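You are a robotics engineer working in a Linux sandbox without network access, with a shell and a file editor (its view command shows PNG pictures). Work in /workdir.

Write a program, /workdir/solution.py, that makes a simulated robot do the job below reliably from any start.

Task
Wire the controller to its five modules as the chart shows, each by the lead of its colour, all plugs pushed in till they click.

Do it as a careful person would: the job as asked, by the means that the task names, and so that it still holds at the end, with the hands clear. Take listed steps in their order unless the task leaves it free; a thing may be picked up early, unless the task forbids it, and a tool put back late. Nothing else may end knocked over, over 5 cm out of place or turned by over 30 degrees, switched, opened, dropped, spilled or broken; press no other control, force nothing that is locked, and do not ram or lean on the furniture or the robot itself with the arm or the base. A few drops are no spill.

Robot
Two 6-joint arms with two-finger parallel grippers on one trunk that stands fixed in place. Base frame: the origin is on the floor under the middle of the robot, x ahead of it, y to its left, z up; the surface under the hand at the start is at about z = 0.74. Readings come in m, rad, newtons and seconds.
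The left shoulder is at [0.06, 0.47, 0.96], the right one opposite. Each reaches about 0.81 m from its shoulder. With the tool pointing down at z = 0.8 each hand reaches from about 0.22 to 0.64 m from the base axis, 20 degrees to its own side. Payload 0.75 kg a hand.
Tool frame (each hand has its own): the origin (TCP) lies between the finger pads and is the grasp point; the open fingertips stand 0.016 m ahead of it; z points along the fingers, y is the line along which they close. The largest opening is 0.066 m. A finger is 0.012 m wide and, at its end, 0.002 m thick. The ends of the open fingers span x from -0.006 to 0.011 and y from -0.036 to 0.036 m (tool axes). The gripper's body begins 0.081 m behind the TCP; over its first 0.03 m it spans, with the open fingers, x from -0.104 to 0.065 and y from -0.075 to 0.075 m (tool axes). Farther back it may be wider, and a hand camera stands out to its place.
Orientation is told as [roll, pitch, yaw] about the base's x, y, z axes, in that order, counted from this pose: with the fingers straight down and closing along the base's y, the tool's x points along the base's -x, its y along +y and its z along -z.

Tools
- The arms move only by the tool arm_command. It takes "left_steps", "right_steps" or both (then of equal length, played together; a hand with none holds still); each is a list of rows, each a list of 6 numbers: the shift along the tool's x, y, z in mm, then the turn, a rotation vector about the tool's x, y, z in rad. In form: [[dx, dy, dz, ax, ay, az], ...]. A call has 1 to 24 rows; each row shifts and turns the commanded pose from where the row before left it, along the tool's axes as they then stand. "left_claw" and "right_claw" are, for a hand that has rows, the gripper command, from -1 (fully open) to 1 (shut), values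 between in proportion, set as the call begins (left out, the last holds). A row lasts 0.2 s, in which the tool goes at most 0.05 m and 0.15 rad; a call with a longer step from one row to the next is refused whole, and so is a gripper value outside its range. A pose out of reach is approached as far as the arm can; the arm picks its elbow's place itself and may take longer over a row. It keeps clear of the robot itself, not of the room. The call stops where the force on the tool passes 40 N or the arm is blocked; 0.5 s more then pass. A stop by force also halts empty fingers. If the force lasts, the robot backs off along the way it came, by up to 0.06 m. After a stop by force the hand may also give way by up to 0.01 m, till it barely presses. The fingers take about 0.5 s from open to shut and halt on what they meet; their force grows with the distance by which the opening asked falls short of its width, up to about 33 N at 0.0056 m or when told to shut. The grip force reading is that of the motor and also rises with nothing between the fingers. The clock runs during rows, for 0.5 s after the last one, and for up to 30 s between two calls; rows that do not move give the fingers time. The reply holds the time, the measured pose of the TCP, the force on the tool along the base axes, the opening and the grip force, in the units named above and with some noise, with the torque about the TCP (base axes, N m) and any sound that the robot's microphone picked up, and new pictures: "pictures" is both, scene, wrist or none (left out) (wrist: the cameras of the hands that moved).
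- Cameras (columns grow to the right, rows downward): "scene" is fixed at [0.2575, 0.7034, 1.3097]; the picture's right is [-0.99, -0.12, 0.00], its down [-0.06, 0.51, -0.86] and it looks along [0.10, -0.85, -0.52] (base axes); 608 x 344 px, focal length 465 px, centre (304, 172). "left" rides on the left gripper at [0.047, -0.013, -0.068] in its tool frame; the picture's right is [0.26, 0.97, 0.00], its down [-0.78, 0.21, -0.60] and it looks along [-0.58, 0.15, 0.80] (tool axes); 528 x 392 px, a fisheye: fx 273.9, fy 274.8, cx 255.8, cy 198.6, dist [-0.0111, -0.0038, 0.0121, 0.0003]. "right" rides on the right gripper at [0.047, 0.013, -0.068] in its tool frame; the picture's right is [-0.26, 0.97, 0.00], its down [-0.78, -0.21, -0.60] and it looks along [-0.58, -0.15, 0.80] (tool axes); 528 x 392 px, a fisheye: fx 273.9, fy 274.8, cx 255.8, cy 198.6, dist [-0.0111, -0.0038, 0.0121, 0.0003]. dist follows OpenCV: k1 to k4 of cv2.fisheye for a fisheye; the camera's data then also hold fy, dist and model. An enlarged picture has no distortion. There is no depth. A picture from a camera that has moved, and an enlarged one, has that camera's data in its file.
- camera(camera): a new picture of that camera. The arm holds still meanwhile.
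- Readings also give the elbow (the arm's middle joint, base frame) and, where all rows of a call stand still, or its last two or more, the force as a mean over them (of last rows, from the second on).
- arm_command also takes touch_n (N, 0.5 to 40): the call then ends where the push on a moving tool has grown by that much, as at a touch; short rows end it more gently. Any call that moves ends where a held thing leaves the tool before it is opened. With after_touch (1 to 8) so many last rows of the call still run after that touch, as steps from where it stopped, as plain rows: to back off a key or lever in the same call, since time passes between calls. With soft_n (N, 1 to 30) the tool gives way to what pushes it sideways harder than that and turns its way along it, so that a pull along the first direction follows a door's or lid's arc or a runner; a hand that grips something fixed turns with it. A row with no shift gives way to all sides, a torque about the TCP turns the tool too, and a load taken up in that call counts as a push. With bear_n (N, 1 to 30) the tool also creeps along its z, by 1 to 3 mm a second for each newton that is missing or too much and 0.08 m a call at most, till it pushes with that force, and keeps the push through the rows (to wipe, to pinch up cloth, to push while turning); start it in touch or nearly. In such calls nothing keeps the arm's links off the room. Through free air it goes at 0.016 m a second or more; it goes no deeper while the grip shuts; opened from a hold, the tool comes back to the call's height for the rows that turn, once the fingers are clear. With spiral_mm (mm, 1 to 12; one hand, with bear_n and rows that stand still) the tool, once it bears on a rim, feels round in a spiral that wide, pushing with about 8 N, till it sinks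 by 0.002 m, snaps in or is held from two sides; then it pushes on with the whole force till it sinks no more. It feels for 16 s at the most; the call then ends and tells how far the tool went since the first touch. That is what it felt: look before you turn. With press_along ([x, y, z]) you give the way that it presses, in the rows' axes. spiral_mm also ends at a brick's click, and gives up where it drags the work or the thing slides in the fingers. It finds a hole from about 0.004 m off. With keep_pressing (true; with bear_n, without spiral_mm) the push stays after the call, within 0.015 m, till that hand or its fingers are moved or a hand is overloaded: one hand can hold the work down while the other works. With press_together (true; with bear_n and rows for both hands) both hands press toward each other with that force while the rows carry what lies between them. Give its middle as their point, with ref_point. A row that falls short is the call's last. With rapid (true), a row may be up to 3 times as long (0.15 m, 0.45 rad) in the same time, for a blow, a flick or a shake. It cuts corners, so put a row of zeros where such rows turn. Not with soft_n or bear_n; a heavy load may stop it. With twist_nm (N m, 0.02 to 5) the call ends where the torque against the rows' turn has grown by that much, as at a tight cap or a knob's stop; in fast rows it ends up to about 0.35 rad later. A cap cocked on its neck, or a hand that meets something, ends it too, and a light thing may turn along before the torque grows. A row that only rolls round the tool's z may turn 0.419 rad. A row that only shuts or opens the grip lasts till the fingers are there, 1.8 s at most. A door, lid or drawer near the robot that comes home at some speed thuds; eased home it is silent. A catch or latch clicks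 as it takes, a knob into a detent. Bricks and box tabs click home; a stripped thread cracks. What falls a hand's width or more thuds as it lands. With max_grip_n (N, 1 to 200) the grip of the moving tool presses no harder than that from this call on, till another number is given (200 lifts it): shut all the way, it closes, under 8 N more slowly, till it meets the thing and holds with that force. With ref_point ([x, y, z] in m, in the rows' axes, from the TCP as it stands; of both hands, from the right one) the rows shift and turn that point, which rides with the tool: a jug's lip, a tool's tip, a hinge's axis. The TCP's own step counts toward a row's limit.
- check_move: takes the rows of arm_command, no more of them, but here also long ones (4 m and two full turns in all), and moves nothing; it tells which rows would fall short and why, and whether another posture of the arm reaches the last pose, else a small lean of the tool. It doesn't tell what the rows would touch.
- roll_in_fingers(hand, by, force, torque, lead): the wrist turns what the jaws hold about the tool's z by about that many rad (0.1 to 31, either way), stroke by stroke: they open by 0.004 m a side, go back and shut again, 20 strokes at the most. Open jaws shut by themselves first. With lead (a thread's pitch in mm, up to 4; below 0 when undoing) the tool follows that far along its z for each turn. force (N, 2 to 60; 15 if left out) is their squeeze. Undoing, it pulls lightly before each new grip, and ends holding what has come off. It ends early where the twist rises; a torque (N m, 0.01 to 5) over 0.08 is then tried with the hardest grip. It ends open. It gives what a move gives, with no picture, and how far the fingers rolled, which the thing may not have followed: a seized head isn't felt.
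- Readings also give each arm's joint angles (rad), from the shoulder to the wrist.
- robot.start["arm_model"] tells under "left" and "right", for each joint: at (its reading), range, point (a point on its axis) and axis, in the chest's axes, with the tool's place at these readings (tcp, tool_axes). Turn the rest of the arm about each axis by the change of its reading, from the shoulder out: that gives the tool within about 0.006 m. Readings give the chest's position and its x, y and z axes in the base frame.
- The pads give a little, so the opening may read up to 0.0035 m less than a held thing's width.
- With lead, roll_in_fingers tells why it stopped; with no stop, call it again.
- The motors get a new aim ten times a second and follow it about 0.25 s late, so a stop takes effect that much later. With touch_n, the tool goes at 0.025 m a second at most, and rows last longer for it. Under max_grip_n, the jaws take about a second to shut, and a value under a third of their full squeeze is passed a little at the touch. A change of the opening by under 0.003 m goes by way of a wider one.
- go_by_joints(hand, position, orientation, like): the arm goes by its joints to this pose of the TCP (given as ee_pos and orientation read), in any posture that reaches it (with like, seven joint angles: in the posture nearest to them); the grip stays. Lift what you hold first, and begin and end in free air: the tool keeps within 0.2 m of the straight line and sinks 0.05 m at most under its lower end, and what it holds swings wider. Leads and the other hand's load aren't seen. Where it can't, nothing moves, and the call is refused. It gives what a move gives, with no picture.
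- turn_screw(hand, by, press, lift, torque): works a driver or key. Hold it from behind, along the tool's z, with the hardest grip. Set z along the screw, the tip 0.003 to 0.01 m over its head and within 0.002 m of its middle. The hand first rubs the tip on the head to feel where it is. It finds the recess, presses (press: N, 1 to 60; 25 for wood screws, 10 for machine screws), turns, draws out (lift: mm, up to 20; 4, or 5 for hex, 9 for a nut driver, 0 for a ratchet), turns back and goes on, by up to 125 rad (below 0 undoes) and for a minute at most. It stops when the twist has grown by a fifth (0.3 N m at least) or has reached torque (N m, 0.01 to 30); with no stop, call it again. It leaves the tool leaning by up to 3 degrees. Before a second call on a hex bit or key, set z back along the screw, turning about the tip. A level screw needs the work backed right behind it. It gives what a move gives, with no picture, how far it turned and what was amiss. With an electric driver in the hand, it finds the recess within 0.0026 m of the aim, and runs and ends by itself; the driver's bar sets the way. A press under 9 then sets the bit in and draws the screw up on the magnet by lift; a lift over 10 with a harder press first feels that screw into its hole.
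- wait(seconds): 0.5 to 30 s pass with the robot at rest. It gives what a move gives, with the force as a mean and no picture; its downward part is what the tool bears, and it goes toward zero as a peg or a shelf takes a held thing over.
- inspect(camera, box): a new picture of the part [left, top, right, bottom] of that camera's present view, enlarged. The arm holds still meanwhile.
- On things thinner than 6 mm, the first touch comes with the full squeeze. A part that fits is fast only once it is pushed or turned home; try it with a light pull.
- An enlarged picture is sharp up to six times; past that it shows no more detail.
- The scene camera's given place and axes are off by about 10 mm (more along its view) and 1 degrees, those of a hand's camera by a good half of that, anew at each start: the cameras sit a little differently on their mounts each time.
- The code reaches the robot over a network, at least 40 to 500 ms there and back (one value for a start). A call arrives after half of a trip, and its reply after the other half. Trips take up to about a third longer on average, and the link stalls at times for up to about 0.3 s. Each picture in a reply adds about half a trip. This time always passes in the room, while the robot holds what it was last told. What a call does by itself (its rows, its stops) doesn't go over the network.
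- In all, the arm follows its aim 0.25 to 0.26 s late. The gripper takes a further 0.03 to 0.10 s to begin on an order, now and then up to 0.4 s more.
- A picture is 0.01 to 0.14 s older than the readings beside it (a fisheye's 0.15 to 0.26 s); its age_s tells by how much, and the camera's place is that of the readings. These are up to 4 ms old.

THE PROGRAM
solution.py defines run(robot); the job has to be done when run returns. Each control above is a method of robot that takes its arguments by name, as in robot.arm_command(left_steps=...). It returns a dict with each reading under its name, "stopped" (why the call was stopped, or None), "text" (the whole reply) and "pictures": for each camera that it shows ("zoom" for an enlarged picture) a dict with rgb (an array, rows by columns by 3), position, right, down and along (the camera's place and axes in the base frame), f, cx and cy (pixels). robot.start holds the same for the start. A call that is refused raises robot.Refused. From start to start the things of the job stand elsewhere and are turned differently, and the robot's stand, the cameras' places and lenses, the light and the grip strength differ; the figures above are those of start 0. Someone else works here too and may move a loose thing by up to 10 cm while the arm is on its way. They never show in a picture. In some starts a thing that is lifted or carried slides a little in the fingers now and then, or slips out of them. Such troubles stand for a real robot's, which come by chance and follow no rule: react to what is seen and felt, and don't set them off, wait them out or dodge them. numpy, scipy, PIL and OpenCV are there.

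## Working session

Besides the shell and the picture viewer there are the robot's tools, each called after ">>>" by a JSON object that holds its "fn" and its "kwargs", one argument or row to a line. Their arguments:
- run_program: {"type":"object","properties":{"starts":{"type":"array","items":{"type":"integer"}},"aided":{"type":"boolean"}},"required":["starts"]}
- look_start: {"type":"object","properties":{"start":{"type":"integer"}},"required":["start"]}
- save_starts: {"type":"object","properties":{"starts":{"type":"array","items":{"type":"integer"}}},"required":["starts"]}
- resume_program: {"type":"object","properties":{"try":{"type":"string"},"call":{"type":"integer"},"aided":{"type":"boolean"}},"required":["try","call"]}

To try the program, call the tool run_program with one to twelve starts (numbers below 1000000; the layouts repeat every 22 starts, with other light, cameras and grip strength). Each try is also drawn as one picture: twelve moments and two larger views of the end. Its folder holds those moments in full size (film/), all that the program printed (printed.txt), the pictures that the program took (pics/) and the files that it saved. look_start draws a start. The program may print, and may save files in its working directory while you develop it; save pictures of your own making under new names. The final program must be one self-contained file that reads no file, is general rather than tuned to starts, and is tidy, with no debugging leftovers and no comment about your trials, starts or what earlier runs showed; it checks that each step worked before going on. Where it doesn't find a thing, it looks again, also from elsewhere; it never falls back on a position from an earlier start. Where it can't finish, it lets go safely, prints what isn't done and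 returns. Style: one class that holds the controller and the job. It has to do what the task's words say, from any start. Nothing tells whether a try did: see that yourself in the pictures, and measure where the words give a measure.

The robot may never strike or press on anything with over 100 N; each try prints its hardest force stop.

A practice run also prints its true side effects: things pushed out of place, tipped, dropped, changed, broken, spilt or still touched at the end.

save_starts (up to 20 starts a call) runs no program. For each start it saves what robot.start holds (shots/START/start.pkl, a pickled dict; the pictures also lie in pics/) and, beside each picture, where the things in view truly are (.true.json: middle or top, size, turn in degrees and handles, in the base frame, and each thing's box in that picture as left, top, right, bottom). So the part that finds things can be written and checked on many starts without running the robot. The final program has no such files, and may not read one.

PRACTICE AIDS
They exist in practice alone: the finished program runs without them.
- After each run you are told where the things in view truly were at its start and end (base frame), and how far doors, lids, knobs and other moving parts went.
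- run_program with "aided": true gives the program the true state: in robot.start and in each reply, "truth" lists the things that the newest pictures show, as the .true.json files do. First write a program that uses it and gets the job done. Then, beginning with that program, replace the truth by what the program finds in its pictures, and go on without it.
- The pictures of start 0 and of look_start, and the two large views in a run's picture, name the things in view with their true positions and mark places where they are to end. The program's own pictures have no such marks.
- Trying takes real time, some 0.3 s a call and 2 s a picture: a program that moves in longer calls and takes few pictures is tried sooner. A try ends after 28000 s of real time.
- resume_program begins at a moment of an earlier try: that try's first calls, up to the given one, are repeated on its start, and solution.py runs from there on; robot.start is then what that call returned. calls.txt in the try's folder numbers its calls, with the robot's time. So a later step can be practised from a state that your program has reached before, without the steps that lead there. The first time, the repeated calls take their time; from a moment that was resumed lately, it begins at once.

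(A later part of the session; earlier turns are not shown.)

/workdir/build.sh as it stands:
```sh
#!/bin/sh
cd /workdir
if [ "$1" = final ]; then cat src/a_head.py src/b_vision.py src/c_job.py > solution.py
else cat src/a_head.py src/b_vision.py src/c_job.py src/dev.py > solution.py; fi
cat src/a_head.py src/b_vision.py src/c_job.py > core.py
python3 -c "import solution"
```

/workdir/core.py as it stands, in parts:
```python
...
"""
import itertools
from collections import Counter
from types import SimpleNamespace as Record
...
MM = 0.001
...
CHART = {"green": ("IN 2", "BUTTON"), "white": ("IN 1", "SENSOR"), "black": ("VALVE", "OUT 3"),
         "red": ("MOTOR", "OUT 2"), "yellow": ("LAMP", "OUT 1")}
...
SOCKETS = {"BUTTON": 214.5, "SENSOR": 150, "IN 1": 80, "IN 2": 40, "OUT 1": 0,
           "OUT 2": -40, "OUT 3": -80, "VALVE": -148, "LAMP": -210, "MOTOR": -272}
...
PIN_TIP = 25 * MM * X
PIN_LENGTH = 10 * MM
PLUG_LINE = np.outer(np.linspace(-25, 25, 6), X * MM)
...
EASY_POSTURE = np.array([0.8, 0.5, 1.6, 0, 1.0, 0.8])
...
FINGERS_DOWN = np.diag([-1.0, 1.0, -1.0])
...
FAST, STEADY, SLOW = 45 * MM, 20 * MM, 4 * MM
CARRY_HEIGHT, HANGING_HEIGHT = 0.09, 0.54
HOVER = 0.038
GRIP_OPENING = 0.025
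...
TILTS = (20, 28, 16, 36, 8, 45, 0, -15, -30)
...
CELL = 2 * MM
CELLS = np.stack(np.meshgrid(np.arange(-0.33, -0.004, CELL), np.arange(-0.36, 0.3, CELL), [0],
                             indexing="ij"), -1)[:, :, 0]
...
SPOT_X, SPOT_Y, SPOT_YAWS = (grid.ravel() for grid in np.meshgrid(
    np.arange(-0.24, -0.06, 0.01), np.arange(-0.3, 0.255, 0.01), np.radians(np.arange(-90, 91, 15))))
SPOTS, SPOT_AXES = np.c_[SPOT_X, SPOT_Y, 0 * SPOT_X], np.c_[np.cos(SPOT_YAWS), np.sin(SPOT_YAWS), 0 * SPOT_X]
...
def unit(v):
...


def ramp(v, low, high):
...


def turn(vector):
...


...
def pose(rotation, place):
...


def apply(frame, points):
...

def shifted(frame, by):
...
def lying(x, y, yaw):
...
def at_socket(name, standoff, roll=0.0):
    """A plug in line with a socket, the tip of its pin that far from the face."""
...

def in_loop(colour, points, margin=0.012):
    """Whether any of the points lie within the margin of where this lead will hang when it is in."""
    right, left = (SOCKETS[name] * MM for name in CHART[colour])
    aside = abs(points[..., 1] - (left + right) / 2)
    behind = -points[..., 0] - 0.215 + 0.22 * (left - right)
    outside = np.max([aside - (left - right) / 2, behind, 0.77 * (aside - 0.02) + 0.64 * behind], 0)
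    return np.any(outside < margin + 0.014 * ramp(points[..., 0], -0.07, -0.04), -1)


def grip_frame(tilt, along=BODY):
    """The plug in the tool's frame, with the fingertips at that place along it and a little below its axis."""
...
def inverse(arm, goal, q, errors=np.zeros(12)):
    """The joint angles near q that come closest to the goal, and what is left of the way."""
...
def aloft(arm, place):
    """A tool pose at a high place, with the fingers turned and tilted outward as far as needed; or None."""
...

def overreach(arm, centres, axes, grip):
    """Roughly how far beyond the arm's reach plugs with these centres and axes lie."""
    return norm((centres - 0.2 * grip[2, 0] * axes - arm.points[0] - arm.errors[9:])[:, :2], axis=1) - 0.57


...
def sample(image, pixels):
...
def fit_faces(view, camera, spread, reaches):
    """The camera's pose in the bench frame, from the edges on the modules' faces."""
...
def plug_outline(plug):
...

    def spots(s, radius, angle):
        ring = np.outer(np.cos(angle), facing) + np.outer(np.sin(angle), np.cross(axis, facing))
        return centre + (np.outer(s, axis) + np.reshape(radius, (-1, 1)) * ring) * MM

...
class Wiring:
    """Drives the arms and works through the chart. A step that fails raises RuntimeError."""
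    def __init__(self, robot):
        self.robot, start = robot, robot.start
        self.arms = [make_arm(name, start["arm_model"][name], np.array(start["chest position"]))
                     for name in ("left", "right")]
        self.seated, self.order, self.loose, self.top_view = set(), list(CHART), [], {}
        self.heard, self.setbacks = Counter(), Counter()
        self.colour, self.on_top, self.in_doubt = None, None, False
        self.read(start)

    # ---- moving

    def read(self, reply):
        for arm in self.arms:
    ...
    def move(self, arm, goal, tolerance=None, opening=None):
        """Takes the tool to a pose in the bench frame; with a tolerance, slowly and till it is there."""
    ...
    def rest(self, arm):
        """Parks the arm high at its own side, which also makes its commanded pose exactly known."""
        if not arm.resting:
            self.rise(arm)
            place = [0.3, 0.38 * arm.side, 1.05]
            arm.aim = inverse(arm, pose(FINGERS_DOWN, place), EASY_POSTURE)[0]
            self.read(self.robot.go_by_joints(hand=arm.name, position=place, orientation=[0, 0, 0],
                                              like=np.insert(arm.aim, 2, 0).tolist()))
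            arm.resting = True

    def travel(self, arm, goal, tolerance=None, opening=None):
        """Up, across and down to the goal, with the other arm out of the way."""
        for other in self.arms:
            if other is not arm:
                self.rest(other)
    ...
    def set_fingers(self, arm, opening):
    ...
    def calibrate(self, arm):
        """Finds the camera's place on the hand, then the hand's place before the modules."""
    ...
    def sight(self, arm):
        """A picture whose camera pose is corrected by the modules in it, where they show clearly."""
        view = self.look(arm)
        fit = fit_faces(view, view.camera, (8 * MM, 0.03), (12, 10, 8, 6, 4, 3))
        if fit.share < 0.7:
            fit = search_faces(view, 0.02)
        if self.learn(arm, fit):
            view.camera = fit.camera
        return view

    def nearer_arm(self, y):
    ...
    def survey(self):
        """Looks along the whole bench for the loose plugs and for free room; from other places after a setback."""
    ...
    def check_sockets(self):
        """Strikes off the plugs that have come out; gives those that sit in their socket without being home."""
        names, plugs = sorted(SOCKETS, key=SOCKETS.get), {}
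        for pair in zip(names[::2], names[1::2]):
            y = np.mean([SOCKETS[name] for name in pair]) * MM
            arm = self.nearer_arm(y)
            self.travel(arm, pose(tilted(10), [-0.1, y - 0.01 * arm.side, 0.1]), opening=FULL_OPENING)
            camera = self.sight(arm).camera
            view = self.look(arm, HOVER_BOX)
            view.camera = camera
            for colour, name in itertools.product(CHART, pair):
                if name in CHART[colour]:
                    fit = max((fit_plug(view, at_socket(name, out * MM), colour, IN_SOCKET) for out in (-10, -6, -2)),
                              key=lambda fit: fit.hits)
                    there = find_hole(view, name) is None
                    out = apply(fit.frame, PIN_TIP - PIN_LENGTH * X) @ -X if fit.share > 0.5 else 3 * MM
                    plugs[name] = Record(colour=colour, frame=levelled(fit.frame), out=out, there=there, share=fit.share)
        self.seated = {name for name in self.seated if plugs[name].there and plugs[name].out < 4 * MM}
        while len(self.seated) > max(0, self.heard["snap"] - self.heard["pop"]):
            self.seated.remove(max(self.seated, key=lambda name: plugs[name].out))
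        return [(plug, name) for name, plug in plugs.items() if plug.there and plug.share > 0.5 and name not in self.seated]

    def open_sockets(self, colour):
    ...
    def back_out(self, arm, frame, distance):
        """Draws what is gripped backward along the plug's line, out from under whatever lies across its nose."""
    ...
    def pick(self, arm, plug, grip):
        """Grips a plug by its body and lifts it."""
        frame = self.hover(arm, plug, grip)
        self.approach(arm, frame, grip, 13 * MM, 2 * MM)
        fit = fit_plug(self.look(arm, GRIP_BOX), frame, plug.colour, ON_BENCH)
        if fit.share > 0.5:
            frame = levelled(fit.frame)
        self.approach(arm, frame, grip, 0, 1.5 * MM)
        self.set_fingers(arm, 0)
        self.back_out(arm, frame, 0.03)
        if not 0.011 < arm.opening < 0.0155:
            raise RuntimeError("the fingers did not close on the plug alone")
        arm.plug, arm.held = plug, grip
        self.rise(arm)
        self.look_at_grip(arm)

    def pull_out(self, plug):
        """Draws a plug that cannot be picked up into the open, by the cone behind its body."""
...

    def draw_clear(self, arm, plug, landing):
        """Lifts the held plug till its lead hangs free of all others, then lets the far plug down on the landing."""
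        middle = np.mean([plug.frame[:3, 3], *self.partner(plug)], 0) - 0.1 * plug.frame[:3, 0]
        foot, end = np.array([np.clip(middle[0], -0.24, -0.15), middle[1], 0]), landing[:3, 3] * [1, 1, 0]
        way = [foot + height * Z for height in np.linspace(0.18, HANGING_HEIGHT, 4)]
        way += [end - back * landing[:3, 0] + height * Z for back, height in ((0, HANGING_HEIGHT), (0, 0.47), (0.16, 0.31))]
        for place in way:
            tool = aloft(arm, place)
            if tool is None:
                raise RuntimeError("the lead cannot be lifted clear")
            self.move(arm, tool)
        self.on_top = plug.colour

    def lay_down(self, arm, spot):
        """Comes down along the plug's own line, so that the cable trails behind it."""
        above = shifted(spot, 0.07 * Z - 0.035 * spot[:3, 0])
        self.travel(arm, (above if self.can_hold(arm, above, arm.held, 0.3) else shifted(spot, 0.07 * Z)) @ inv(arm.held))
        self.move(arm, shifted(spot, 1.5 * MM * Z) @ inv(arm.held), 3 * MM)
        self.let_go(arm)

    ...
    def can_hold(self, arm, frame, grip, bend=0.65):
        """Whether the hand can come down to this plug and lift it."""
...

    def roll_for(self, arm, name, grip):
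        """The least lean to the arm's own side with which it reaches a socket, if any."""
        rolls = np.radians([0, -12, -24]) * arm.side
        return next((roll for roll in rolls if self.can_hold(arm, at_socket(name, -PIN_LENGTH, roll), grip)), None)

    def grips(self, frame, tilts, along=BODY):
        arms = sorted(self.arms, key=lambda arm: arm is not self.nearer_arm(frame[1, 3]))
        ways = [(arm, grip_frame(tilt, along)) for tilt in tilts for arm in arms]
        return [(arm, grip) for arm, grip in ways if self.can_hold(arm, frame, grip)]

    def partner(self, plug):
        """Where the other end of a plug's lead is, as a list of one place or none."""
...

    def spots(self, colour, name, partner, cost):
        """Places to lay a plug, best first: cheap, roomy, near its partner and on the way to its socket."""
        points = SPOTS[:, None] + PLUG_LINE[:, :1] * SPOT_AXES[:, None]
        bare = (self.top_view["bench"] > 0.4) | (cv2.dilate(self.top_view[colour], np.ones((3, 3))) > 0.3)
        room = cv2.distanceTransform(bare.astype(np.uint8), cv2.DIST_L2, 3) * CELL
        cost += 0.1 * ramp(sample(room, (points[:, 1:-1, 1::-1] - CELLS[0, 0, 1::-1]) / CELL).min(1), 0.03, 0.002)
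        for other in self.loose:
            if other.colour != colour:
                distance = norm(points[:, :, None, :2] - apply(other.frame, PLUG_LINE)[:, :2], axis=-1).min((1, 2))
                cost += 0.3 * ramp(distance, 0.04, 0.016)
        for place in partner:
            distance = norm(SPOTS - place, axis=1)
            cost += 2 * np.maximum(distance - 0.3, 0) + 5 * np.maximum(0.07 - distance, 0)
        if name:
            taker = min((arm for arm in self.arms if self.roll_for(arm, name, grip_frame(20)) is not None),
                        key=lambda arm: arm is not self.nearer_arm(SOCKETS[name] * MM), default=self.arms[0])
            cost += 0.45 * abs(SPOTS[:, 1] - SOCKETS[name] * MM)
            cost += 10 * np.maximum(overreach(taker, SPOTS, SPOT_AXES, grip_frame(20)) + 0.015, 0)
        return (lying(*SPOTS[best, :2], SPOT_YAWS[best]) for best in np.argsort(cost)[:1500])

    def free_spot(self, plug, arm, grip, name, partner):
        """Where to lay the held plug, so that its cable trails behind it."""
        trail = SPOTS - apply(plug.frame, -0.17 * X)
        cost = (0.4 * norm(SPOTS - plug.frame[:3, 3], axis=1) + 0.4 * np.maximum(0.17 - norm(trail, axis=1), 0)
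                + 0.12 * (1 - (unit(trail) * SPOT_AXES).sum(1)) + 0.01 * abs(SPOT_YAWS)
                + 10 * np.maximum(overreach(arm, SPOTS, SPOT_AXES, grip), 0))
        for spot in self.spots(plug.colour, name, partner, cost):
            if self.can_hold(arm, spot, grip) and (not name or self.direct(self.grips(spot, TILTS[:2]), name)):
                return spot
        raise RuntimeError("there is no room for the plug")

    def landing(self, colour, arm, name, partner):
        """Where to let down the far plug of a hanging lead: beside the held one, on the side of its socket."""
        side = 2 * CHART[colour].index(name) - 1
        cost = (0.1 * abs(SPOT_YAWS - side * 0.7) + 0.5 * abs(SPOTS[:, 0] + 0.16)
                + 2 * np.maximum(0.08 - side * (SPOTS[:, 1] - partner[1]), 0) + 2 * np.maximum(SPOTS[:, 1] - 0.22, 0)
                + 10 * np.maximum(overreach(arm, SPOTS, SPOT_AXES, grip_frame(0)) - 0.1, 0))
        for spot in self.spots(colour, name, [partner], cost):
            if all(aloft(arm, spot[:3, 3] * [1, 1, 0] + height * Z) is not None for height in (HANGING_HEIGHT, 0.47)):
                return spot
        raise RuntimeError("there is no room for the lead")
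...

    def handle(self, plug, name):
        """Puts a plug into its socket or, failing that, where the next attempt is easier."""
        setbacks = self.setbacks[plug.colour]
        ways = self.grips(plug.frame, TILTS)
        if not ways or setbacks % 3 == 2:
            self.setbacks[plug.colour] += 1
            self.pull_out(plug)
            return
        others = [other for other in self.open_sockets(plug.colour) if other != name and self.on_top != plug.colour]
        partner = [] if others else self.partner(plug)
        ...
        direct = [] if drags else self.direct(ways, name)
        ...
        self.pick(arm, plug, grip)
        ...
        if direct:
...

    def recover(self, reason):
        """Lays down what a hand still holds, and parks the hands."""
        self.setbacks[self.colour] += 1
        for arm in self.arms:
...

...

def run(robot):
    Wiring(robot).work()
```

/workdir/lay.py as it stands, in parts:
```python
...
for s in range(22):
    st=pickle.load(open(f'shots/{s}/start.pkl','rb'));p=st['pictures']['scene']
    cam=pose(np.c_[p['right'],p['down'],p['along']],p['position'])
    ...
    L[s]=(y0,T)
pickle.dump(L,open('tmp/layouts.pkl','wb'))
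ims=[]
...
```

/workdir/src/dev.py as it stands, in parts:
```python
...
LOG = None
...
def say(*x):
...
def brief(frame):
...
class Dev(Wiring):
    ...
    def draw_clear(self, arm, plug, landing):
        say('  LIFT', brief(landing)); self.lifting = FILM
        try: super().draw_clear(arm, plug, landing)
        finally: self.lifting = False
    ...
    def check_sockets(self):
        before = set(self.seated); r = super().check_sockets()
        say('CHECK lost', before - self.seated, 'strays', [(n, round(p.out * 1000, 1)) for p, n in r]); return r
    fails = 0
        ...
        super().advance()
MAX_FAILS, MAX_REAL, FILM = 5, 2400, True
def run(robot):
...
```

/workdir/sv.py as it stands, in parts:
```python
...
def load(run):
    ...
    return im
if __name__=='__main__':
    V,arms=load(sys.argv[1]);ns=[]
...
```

```bash
cd /workdir && cp -r src src_018 && python3 - <<'E'
import re
p='src/c_job.py';s=open(p).read()
a=s.index('    def draw_clear(');b=s.index('    def lay_down(')
s=s[:a]+'''    def draw_clear(self, arm, plug, landing, goal):
        """Lifts the held plug till its lead hangs free of all others, and lets the far plug down on the landing."""
        x, y, _ = np.mean([plug.frame[:3, 3], *self.partner(plug)], 0) - 0.1 * plug.frame[:3, 0]
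        foot = np.array([np.clip(x, -0.18, -0.12), y + arm.side * max(across(arm, y) - 0.03, 0), 0])
        way = [foot + height * Z for height in np.linspace(0.18, HANGING_HEIGHT, 4)]
        over = hand_over_landing(arm, landing)
        way += [over + [-back, part * (goal[1, 3] - over[1]), height] for back, part, height in DESCENT]
        for place in way:
            tool = aloft(arm, place)
            if tool is None:
                raise RuntimeError("the lead cannot be lifted clear")
            self.move(arm, tool)

'''+s[b:]
a=s.index('    def roll_for(');b=s.index('    def grips(')
s=s[:a]+'''    def roll_for(self, arm, name, grip):
        """The least lean with which the arm reaches a socket on its own side, if possible with the elbow well bent."""
        if across(arm, SOCKETS[name] * MM) > 0.022:
            return None
        choices = itertools.product((1.0, 0.85, 0.65), np.radians([0, -12, -24]) * arm.side)
        return next((roll for bend, roll in choices
                     if self.can_hold(arm, at_socket(name, -PIN_LENGTH, roll), grip, bend)), None)

'''+s[b:]
a=s.index('    def spots(')
s=s[:a]+'''    def spots(self, colour, name, partner, cost):
        """Places to lay a plug, best first: cheap, roomy, near its partner and on the way to its socket."""
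        points = SPOTS[:, None] + PLUG_LINE[:, :1] * SPOT_AXES[:, None]
        bare = (self.top_view["bench"] > 0.4) | (cv2.dilate(self.top_view[colour], np.ones((3, 3))) > 0.3)
        room = cv2.distanceTransform(bare.astype(np.uint8), cv2.DIST_L2, 3) * CELL
        cost += 0.1 * ramp(sample(room, (points[:, 1:-1, 1::-1] - CELLS[0, 0, 1::-1]) / CELL).min(1), 0.03, 0.002)
        for other in self.loose:
            if other.colour != colour:
                distance = norm(points[:, :, None, :2] - apply(other.frame, PLUG_LINE)[:, :2], axis=-1).min((1, 2))
                cost += 0.3 * ramp(distance, 0.05, 0.016)
        for place in partner:
            distance = norm(SPOTS - place, axis=1)
            cost += 2 * np.maximum(distance - 0.3, 0) + 5 * np.maximum(0.07 - distance, 0)
        if name:
            taker = self.nearer_arm(SOCKETS[name] * MM)
            cost += 0.45 * abs(SPOTS[:, 1] - SOCKETS[name] * MM)
            cost += 10 * np.maximum(overreach(taker, SPOTS, SPOT_AXES, grip_frame(20)) + 0.02, 0)
        return (lying(*SPOTS[best, :2], SPOT_YAWS[best]) for best in np.argsort(cost)[:1500])

    def free_spot(self, colour, origin, arm, grip, name, partner):
        """Where to lay a plug that comes from the origin, so that its cable trails behind it."""
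        trail = SPOTS - apply(origin, -0.17 * X)
        cost = (0.4 * norm(SPOTS - origin[:3, 3], axis=1) + 0.4 * np.maximum(0.17 - norm(trail, axis=1), 0)
                + 0.12 * (1 - (unit(trail) * SPOT_AXES).sum(1)) + 0.01 * abs(SPOT_YAWS)
                + 10 * np.maximum(overreach(arm, SPOTS, SPOT_AXES, grip), 0))
        for spot in self.spots(colour, name, partner, cost):
            if self.can_hold(arm, spot, grip) and (not name or any(
                    way.direct for way in self.ways(spot, [name], TILTS[:2]))):
                return spot
        raise RuntimeError("there is no room for the plug")

    def landing(self, colour, arm, partner):
        """Where to let down the far plug of a hanging lead: toward the other arm, on the way to its socket."""
        cost = (10 * abs(SPOT_YAWS) + 0.6 * abs(SPOTS[:, 0] + 0.12) + 2 * np.maximum(abs(SPOTS[:, 1] + 0.03) - 0.24, 0)
                + 10 * np.maximum(across(arm, SPOTS[:, 1]) - 0.04, 0))
        for place in partner:
            cost += 2 * np.maximum(0.07 - arm.side * (place[1] - SPOTS[:, 1]), 0)
        return next(self.spots(colour, CHART[colour][arm.side < 0], partner, cost))

    def ways(self, frame, sockets, tilts=TILTS):
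        """Ways to grip a plug, each with the socket on that arm's side; only the direct ones, if there are any."""
        ways = [Record(arm=arm, grip=grip, socket=sockets[-1 if arm.side > 0 else 0]) for arm, grip in self.grips(frame, tilts)]
        for way in ways:
            way.direct = 0.2 < way.grip[2, 0] < 0.5 and self.roll_for(way.arm, way.socket, way.grip) is not None
        return [way for way in ways if way.direct] or ways

    def next_colour(self):
        """The lead to work on: one that is begun, else the first of the order in which the fewest plugs get covered."""
        left = [colour for colour in CHART if self.open_sockets(colour)]
        covered = [(plug.colour, colour) for plug in self.loose for colour in left
                   if in_loop(colour, apply(plug.frame, PLUG_LINE))]

        def trouble(order):
            return ([(len(self.open_sockets(colour)), self.setbacks[colour] // 2, colour != self.colour) for colour in order],
                    sum(order.index(over) < order.index(under) for under, over in covered))

        return min(itertools.permutations(left), key=trouble)[0]

    def next_plug(self, colour):
        """The plug of this lead that is clearest and easiest to take; after a setback, the other one."""
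        def ease(plug):
            ways = self.ways(plug.frame, self.open_sockets(colour))
            return 3 * plug.score + max((way.direct - abs(way.grip[2, 0] - 0.34) for way in ways), default=-2)

        plugs = sorted((plug for plug in self.loose if plug.colour == colour), key=ease, reverse=True)
        if not plugs:
            self.in_doubt |= self.setbacks[colour] % 4 == 1
            raise RuntimeError(f"no {colour} plug was found")
        return plugs[self.setbacks[colour] % len(plugs)]

    def handle(self, plug, sockets):
        """Puts a plug into one of the sockets or, failing that, where the next attempt is easier."""
        colour, ways = plug.colour, self.ways(plug.frame, sockets)
        if not ways or self.setbacks[colour] % 4 == 2:
            self.pull_out(plug)
            self.setbacks[colour] += 1
            return
        way = ways[self.setbacks[colour] // len(sockets) % len(ways)]
        arm, goal = way.arm, at_socket(way.socket, 0)
        if len(sockets) == 1:
            if not way.direct:
                goal = self.free_spot(colour, plug.frame, arm, way.grip, way.socket, self.partner(plug))
            self.pick(arm, plug, way.grip)
        else:
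            landing = self.landing(colour, arm, [goal[:3, 3]] if way.direct else [])
            if not way.direct:
                goal = self.free_spot(colour, shifted(landing, 0.09 * arm.side * Y), arm, way.grip, None, [landing[:3, 3]])
            self.pick(arm, plug, way.grip)
            self.draw_clear(arm, plug, landing, goal)
        if way.direct:
            self.insert(arm, way.socket)
            self.setbacks[colour] = 0
        else:
            self.lay_down(arm, goal)

    def advance(self):
        """One step of the job."""
        if self.in_doubt:
            for plug, sockets in self.check_sockets():
                self.colour = plug.colour
                self.handle(plug, sockets)
                return
            self.in_doubt = False
            return
        self.survey()
        colour = self.colour = self.next_colour()
        if len(self.open_sockets(colour)) == 1 and self.setbacks[colour] > 3:
            # The loose end cannot be had: the lead is unplugged and lifted out afresh.
            self.seated -= set(CHART[colour])
            self.setbacks[colour], self.in_doubt = 0, True
        else:
            self.handle(self.next_plug(colour), self.open_sockets(colour))
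            self.in_doubt |= len(self.seated) == len(SOCKETS)

    def put_back(self, arm):
        """Lays the held plug down in a free place."""
        if apply(self.tool(arm) @ arm.held, PIN_TIP)[0] > -8 * MM and self.tool(arm)[2, 3] > 0.025:
            self.move(arm, shifted(self.tool(arm), -0.025 * X))
        plug = arm.plug
        self.lay_down(arm, self.free_spot(plug.colour, plug.frame, arm, arm.held, None, self.partner(plug)))

    def clear_hands(self):
        """Lays down what a hand still holds, and parks the hands; each step is tried whatever became of the last."""
        for arm in self.arms:
            steps = [self.put_back] if arm.plug and arm.opening > 0.009 else []
            for step in steps + ([] if arm.resting else [self.let_go, self.rest]):
                with contextlib.suppress(*self.troubles):
                    step(arm)

    def attempt(self, step):
        """Runs one step; if it fails, says why and clears the hands."""
        try:
            step()
        except self.troubles as reason:
            print(f"Setback: {reason}")
            self.setbacks[self.colour] += 1
            self.clear_hands()

    def ready(self):
        return all(arm.sightings for arm in self.arms)

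    def prepare(self):
        for arm in self.arms:
            self.rest(arm)
        for arm in self.arms:
            if not arm.sightings:
                self.calibrate(arm)

    def done(self):
        return len(self.seated) == len(SOCKETS) and not self.in_doubt

    def work(self):
        for _ in range(3):
            if not self.ready():
                self.attempt(self.prepare)
        for _ in range(MOST_STEPS):
            if self.ready() and not self.done():
                self.attempt(self.advance)
        self.clear_hands()
        missing = [f"{name} ({colour})" for colour in CHART for name in self.open_sockets(colour)]
        print("All ten plugs have clicked in." if self.done() else f"Not done: {', '.join(missing) or 'the last check'}.")


def run(robot):
    Wiring(robot).work()
'''
s=s.replace('''        self.seated, self.order, self.loose, self.top_view = set(), list(CHART), [], {}
        self.heard, self.setbacks = Counter(), Counter()
        self.colour, self.on_top, self.in_doubt = None, None, False
''','''        self.troubles = RuntimeError, robot.Refused
        self.seated, self.loose, self.top_view = set(), [], {}
        self.heard, self.setbacks = Counter(), Counter()
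        self.colour, self.in_doubt = None, False
''')
s=s.replace('''            arm.aim = inverse(arm, pose(FINGERS_DOWN, place), EASY_POSTURE)[0]
            self.read(self.robot.go_by_joints(hand=arm.name, position=place, orientation=[0, 0, 0],
                                              like=np.insert(arm.aim, 2, 0).tolist()))
            arm.resting = True
''','''            aim = inverse(arm, pose(FINGERS_DOWN, place), EASY_POSTURE)[0]
            try:
                self.read(self.robot.go_by_joints(hand=arm.name, position=place, orientation=[0, 0, 0],
                                                  like=np.insert(aim, 2, 0).tolist()))
                arm.aim = aim
            except self.robot.Refused:
                self.move(arm, pose(FINGERS_DOWN, arm.errors[9:] + place))
            arm.resting = True
''')
s=s.replace('''        self.read(start)

''','''        self.read(start)
        for arm in self.arms:
            arm.aim = arm.q

''',1)
s=s.replace('''        return [(plug, name) for name, plug in plugs.items() if plug.there and plug.share > 0.5 and name not in self.seated]
''','''        return [(plug, [other for other in CHART[plug.colour] if other == name or not plugs[other].there])
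                for name, plug in plugs.items() if plug.there and plug.share > 0.5 and name not in self.seated]
''')
s=s.replace('''        self.set_fingers(arm, 0)
        self.back_out(arm, frame, 0.03)
        if not''','''        self.set_fingers(arm, 0)
        if arm.opening > 0.009:
            self.back_out(arm, frame, 0.03)
        if not''')
s=s.replace('''        fit = fit_faces(view, view.camera, (8 * MM, 0.03), (12, 10, 8, 6, 4, 3))
        if fit.share < 0.7:
''','''        fit = max((fit_faces(view, view.camera, (8 * MM, 0.03), reaches) for reaches in ((12, 10, 8, 6, 4, 3), (6, 6, 4, 3))),
                  key=lambda fit: fit.hits)
        if fit.share < 0.7:
''')
open(p,'w').write(s)

p='src/a_head.py';s=open(p).read()
s=s.replace('import itertools\n','import contextlib\nimport itertools\n')
s=s.replace('''CARRY_HEIGHT, HANGING_HEIGHT = 0.09, 0.54
''','''MOST_STEPS = 70
CARRY_HEIGHT, HANGING_HEIGHT = 0.09, 0.51
# The hand's way down with a hanging lead: how far back, which part of the way aside, how high.
DESCENT = ((0, 0, HANGING_HEIGHT), (0, 0, 0.44), (0, 0, 0.35), (0.04, 0, 0.31), (0.08, 0.15, 0.26),
           (0.1, 0.4, 0.2), (0.07, 0.75, 0.14))
''')
s=s.replace('''def overreach(''','''def across(arm, y):
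    """How far this y lies beyond the robot's middle, on the other arm's side."""
    return arm.side * (arm.errors[10] - y)


def hand_over_landing(arm, landing):
    """The place on the bench over which the hand has to be for the hanging plug to come down on the landing."""
    outward = np.arctan2(*(landing[:3, 3] - arm.points[0] - arm.errors[9:])[1::-1])
    return landing[:3, 3] * [1, 1, 0] + 0.065 * turn(0.3 * outward * Z)[:, 0]


def overreach(''')
s=s.replace('def in_loop(colour, points, margin=0.012):\n    """Whether any of the points lie within the margin of where','def in_loop(colour, points):\n    """Whether any of the points lie at or inside the loop in which')
s=s.replace('this lead will hang when it is in','this lead will lie when it is in').replace('outside < margin + 0.014','outside < 0.012 + 0.014')
open(p,'w').write(s)

p='src/dev.py';s=open(p).read()
s=s.replace('''    def handle(self, plug, name):
        say('HANDLE', plug.colour, brief(plug.frame), name, ''.join(c[0] for c in self.order), self.setbacks[plug.colour])
        super().handle(plug, name)
''','''    def handle(self, plug, sockets):
        say('HANDLE', plug.colour, brief(plug.frame), len(sockets), 's', self.setbacks[plug.colour])
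        super().handle(plug, sockets)
    def insert(self, arm, name):
        say('  INSERT', name.replace(' ', ''), None if (r := self.roll_for(arm, name, arm.held)) is None else round(np.degrees(r)))
        super().insert(arm, name)
''')
s=s.replace('''    def draw_clear(self, arm, plug, landing):''','''    def draw_clear(self, arm, plug, landing, goal):''').replace('super().draw_clear(arm, plug, landing)','super().draw_clear(arm, plug, landing, goal)')
s=s.replace('''[(n, round(p.out * 1000, 1)) for p, n in r]''','''[(n, round(p.out * 1000, 1)) for p, n in r]''')
s=s.replace('''    def recover(self, reason):
        say('SETBACK', reason); self.fails += 1; super().recover(reason)
''','''    def attempt(self, step):
        def logged():
            try: step()
            except self.troubles as reason:
                say('SETBACK', reason); self.fails += 1; raise
        super().attempt(logged)
''')
s=s.replace('MAX_FAILS, MAX_REAL, FILM = 5, 2400, True','MAX_FAILS, MAX_REAL, FILM = 8, 3000, False')
s=s.replace("def run(robot):\n    global LOG","def run(robot):\n    global LOG, print\n    _print = print; print = lambda *a, **k: None if a and str(a[0]).startswith('Setback') else _print(*a, **k)")
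open(p,'w').write(s)
E
sh build.sh && cat > t29.py <<'E'
# offline planning test on the true layouts
import pickle,numpy as np,time,sys
from core import *
from multiprocessing import Pool
L=pickle.load(open('tmp/layouts.pkl','rb'))
FIX={20:0.14,21:0.09,17:-0.01}
class R:
    class Refused(Exception): pass
def go(s):
    y0,T=L[s]
    y0=FIX.get(s,y0);r=R();r.start=pickle.load(open(f'shots/{s}/start.pkl','rb'));w=Wiring(r)
    for a in w.arms: a.errors[9:]=[-0.523,-y0,-0.74]
    w.loose=[Record(colour=t['name'].split()[0],frame=lying(t['centre'][0]-0.523,t['centre'][1]-y0,np.radians(t['yaw']+90)),score=1) for t in T if 'plug' in t['name']]
    w.top_view={n:np.full(CELLS.shape[:2],float(n=='bench')) for n in ['bench',*CHART]}
    out=[];t0=time.time();b=lambda f:f'({f[0,3]*1000:.0f},{f[1,3]*1000:.0f}'+(f',{np.degrees(np.arctan2(f[1,0],f[0,0])):.0f})' if abs(f[1,0])>0.01 else ')')
    def pick(arm,plug,grip): arm.plug=plug;w.tilt=round(np.degrees(np.arcsin(grip[2,0])));arm.held=grip
    def insert(arm,name): w.seated.add(name);w.loose=[p for p in w.loose if p is not arm.plug];r=round(abs(np.degrees(w.roll_for(arm,name,arm.held)))) if w.seated.discard(name) is None else 0;w.seated.add(name);out.append(name.replace(' ','')[:4]+('' if w.tilt==20 else f'/{w.tilt}')+(f'r{r}' if r else ''))
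    def lay(arm,spot): out.append(f'{arm.plug.colour[0]}>{b(spot)}');arm.plug.frame=spot
    def pull(plug): out.append('PULL'+plug.colour[0]+b(plug.frame));plug.frame=shifted(plug.frame,-0.05*plug.frame[:3,0])
    def clear(arm,plug,landing,goal):
        Wiring.draw_clear(w,arm,plug,landing,goal)
        for p in w.loose:
            if p.colour==plug.colour and p is not plug: p.frame=landing
        out.append(f'|{plug.colour[0]}{arm.name[0]}^{b(landing)}')
    w.move=lambda *a: None; w.draw_clear=clear; w.survey=lambda: None
    w.pick,w.insert,w.lay_down,w.pull_out=pick,insert,lay,pull
    try:
        for _ in range(25):
            if len(w.seated)==10: break
            w.advance()
    except RuntimeError as e: out.append(str(e))
    return f"{s} {y0} {' '.join(out)} {time.time()-t0:.0f}s"
if __name__=='__main__':
    for l in Pool(4).imap(go,L): print(l)
E
nproc; OMP_NUM_THREADS=1 python3 t29.py
```

```text
2
0 0.04 |wr^(-210,0) w>(-210,-90) |wl^(-240,80) SENS IN1 |br^(-170,-80) VALV OUT3r12 |rl^(-120,-80) OUT2r24 MOTO |yl^(-120,-80) OUT1r12 LAMP |gl^(-120,40) BUTT IN2 6s
1 0.14 |gl^(-120,70) BUTT IN2 |wl^(-120,80) SENS IN1 |br^(-120,-100) VALVr24 OUT3r12 |rl^(-120,-180) OUT2 MOTO |yl^(-120,-180) y>(-120,-90) |yl^(-120,-180) OUT1 LAMP 6s
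2 0.09 |wl^(-170,-10) SENS IN1 |br^(-170,-70) VALVr12 OUT3r24 |rl^(-120,-130) OUT2r12 MOTO |yl^(-120,-130) OUT1 LAMP |gl^(-120,40) BUTT IN2 6s
3 -0.01 |wr^(-220,50) w>(-230,-30) |wl^(-180,80) SENS IN1 |br^(-120,-100) VALV OUT3 |rr^(-120,-40) MOTO OUT2r12 |yl^(-120,-30) OUT1r24 LAMP |gl^(-120,40) BUTT IN2r12 7s
4 0.04 |gl^(-120,70) BUTT IN2 |wr^(-200,0) w>(-200,-90) |wl^(-120,80) SENS IN1 |br^(-200,-80) VALV OUT3r12 |rl^(-120,-80) OUT2r24 MOTO |yl^(-120,-80) OUT1r12 LAMP 7s
5 0.09 |wl^(-160,80) SENS IN1 |br^(-150,-80) VALVr12 OUT3r24 |rl^(-120,-130) OUT2r12 MOTO |yl^(-120,-130) OUT1 LAMP |gl^(-120,40) BUTT IN2 6s
6 0.09 |wl^(-120,-60) SENS IN1 |bl^(-120,-130) OUT3r24 VALVr12 |rl^(-120,-130) OUT2r12 MOTO |yl^(-120,-130) OUT1 LAMP |gl^(-120,40) BUTT IN2 6s
7 0.04 |gl^(-120,40) BUTT IN2 |wr^(-180,0) w>(-180,-100) |wl^(-120,80) SENS IN1 |br^(-190,-80) VALV OUT3r12 |rl^(-120,-80) OUT2r24 MOTO |yl^(-120,-80) OUT1r12 LAMP 7s
8 -0.01 |wr^(-160,-10) w>(-160,-100) |wl^(-160,-10) SENS IN1 |br^(-140,-80) VALV OUT3 |rr^(-120,-40) MOTO OUT2r12 |yl^(-120,-30) OUT1r24 LAMP |gl^(-120,40) BUTT IN2r12 8s
9 0.09 |wl^(-150,80) SENS IN1 |br^(-150,-80) VALVr12 OUT3r24 |rl^(-120,-130) OUT2r12 MOTO |yl^(-120,-130) OUT1 LAMP |gl^(-120,40) BUTT IN2 7s
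10 -0.01 |gl^(-120,40) BUTT IN2r12 |wr^(-120,50) w>(-140,-20,15) |wl^(-120,80) SENS IN1 |br^(-140,-80) VALV OUT3 |rr^(-120,-40) MOTO OUT2r12 |yl^(-120,-30) OUT1r12 LAMP 8s
11 0.04 |gl^(-120,60) BUTT IN2 |wr^(-230,0) w>(-230,-90) |wl^(-120,80) SENS IN1 |br^(-210,-80) VALV OUT3r12 |rl^(-120,-80) OUT2r24 MOTO |yl^(-120,-80) OUT1r12 LAMP 8s
12 -0.01 |wr^(-160,0) w>(-160,-90) |wl^(-160,0) SENS IN1 |br^(-150,-80) VALV OUT3 |rr^(-120,-40) MOTO OUT2r12 |yl^(-120,-30) OUT1r24 LAMP |gl^(-120,40) BUTT IN2r12 7s
13 0.04 |gl^(-120,40) BUTT IN2 |wr^(-170,0) w>(-170,-90) |wl^(-120,80) SENS IN1 |br^(-160,-80) VALV OUT3r12 |rl^(-120,-80) OUT2r24 MOTO |yl^(-120,-80) OUT1r12 LAMP 8s
14 0.09 |gl^(-150,40) BUTT IN2 |wl^(-120,80) SENS IN1 |br^(-130,-80) VALVr12 OUT3r24 |rl^(-120,-130) OUT2r12 MOTO |yl^(-120,-130) OUT1/16 LAMP 7s
15 0.09 |gl^(-120,70) BUTT IN2 |wl^(-120,80) SENS/28 IN1 |br^(-190,-80) VALVr12 OUT3r24 |rl^(-120,-130) OUT2r12 MOTO |yl^(-120,-130) OUT1 LAMP 7s
16 0.14 |gl^(-120,40) BUTT IN2 |wl^(-120,80) SENS IN1 |br^(-220,-100) VALVr24 OUT3r12 |rl^(-120,-180) OUT2 MOTO |yl^(-120,-180) OUT1 LAMP 7s
17 -0.01 |gl^(-120,80) BUTT IN2r12 |wr^(-200,50) w>(-210,-40) |wl^(-120,80) SENS IN1 |br^(-120,-90) VALV OUT3 |rr^(-120,-40) MOTO OUT2r12 |yl^(-120,-30) OUT1r12 LAMP 8s
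18 0.09 |gl^(-120,60) BUTT IN2 |wl^(-120,80) SENS IN1 |br^(-160,-80) VALVr12 OUT3r24 |rl^(-120,-130) OUT2r12 MOTO |yl^(-120,-130) OUT1/16 LAMP 7s
19 -0.01 |wr^(-210,50) w>(-210,-40) |wl^(-220,70) SENS IN1 |br^(-200,-80) VALV OUT3 |rr^(-120,-40) MOTO OUT2r12 |yl^(-120,-30) OUT1r24 LAMP |gl^(-120,40) BUTT IN2r12 7s
20 0.14 |wl^(-220,80) SENS IN1 |rl^(-120,-180) OUT2 MOTO |br^(-120,-100) VALVr24 OUT3r12 |yl^(-120,-180) OUT1/16 LAMP |gl^(-120,40) BUTT IN2 4s
21 0.09 |gl^(-120,70) BUTT IN2 |wl^(-120,80) SENS IN1 |br^(-120,-90) VALVr12 OUT3r24 |rl^(-120,-130) OUT2r12 MOTO |yl^(-120,-130) OUT1 LAMP 3s
```

```bash
cd /workdir && python3 - <<'E'
p='src/c_job.py';s=open(p).read()
s=s.replace('''        over = hand_over_landing(arm, landing)
        way += [over + [-back, part * (goal[1, 3] - over[1]), height] for back, part, height in DESCENT]
''','''        over = under_hand(arm, landing)
        aside = arm.side * max(arm.side * (goal[1, 3] - over[1]), 0.12)
        way += [over + [-back, part * aside, height] for back, part, height in DESCENT]
''')
s=s.replace('''        cost = (10 * abs(SPOT_YAWS) + 0.6 * abs(SPOTS[:, 0] + 0.12) + 2 * np.maximum(abs(SPOTS[:, 1] + 0.03) - 0.24, 0)
                + 10 * np.maximum(across(arm, SPOTS[:, 1]) - 0.04, 0))
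        for place in partner:
            cost += 2 * np.maximum(0.07 - arm.side * (place[1] - SPOTS[:, 1]), 0)
        return next(self.spots(colour, CHART[colour][arm.side < 0], partner, cost))
''','''        x, y, _ = SPOTS.T
        cost = (10 * abs(SPOT_YAWS) + 0.6 * abs(x + 0.12) + 1.5 * np.maximum(-0.18 - x, 0)
                + 2 * np.maximum(abs(y + 0.03) - 0.24, 0) + 10 * np.maximum(across(arm, y) - 0.04, 0))
        for place in partner:
            cost += 2 * np.maximum(0.07 - arm.side * (place[1] - y), 0)
        for spot in self.spots(colour, CHART[colour][arm.side < 0], partner, cost):
            if aloft(arm, under_hand(arm, spot) + HANGING_HEIGHT * Z) is not None:
                return spot
        raise RuntimeError("there is no room for the lead")
''')
s=s.replace('''                goal = self.free_spot(colour, shifted(landing, 0.09 * arm.side * Y), arm, way.grip, None, [landing[:3, 3]])
''','''                beside = lying(-0.13, landing[1, 3] + 0.09 * arm.side, 0)
                goal = self.free_spot(colour, beside, arm, way.grip, None, [landing[:3, 3]])
''')
open(p,'w').write(s)
p='src/a_head.py';s=open(p).read()
s=s.replace('hand_over_landing','under_hand')
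open(p,'w').write(s)
E
sh build.sh; OMP_NUM_THREADS=1 python3 t29.py | cut -c1-200 | sed -n '1p;4p;5p;12p;17p;20p;21p'
```

```text
0 0.04 |wr^(-180,-60) w>(-140,-190,-15) |wl^(-180,-60) SENS IN1 |br^(-170,-80) VALV OUT3r12 |rl^(-120,-80) OUT2r24 MOTO |yl^(-120,-80) OUT1r12 LAMP |gl^(-120,40) BUTT IN2 6s
3 -0.01 |wr^(-180,50) w>(-120,-100) |wl^(-180,80) SENS IN1 |br^(-120,-100) VALV OUT3 |rr^(-120,-40) MOTO OUT2r12 |yl^(-120,-30) OUT1r24 LAMP |gl^(-120,40) BUTT IN2r12 6s
4 0.04 |gl^(-120,70) BUTT IN2 |wr^(-200,0) w>(-130,-110,-15) |wl^(-120,80) SENS IN1 |br^(-180,-90) VALV OUT3r12 |rl^(-120,-80) OUT2r24 MOTO |yl^(-120,-80) OUT1r12 LAMP 7s
11 0.04 |gl^(-120,60) BUTT IN2 |wr^(-220,-30) w>(-130,-120) |wl^(-120,80) SENS IN1 |br^(-120,-110) VALV OUT3r12 |rl^(-120,-80) OUT2r24 MOTO |yl^(-120,-80) OUT1r12 LAMP 6s
16 0.14 |gl^(-120,40) BUTT IN2 |wl^(-120,80) SENS IN1 |br^(-170,-130) VALVr24 OUT3r12 |rl^(-120,-180) OUT2 MOTO |yl^(-120,-180) OUT1 LAMP 7s
19 -0.01 |wr^(-210,50) w>(-140,-100,-15) |wl^(-210,50) SENS IN1 |br^(-120,-100) VALV OUT3 |rr^(-120,-40) MOTO OUT2r12 |yl^(-120,-30) OUT1r24 LAMP |gl^(-120,40) BUTT IN2r12 7s
20 0.14 |wl^(-220,80) SENS IN1 |rl^(-120,-180) OUT2 MOTO |br^(-120,-100) VALVr24 OUT3r12 |yl^(-120,-180) OUT1/16 LAMP |gl^(-120,40) BUTT IN2 4s
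```

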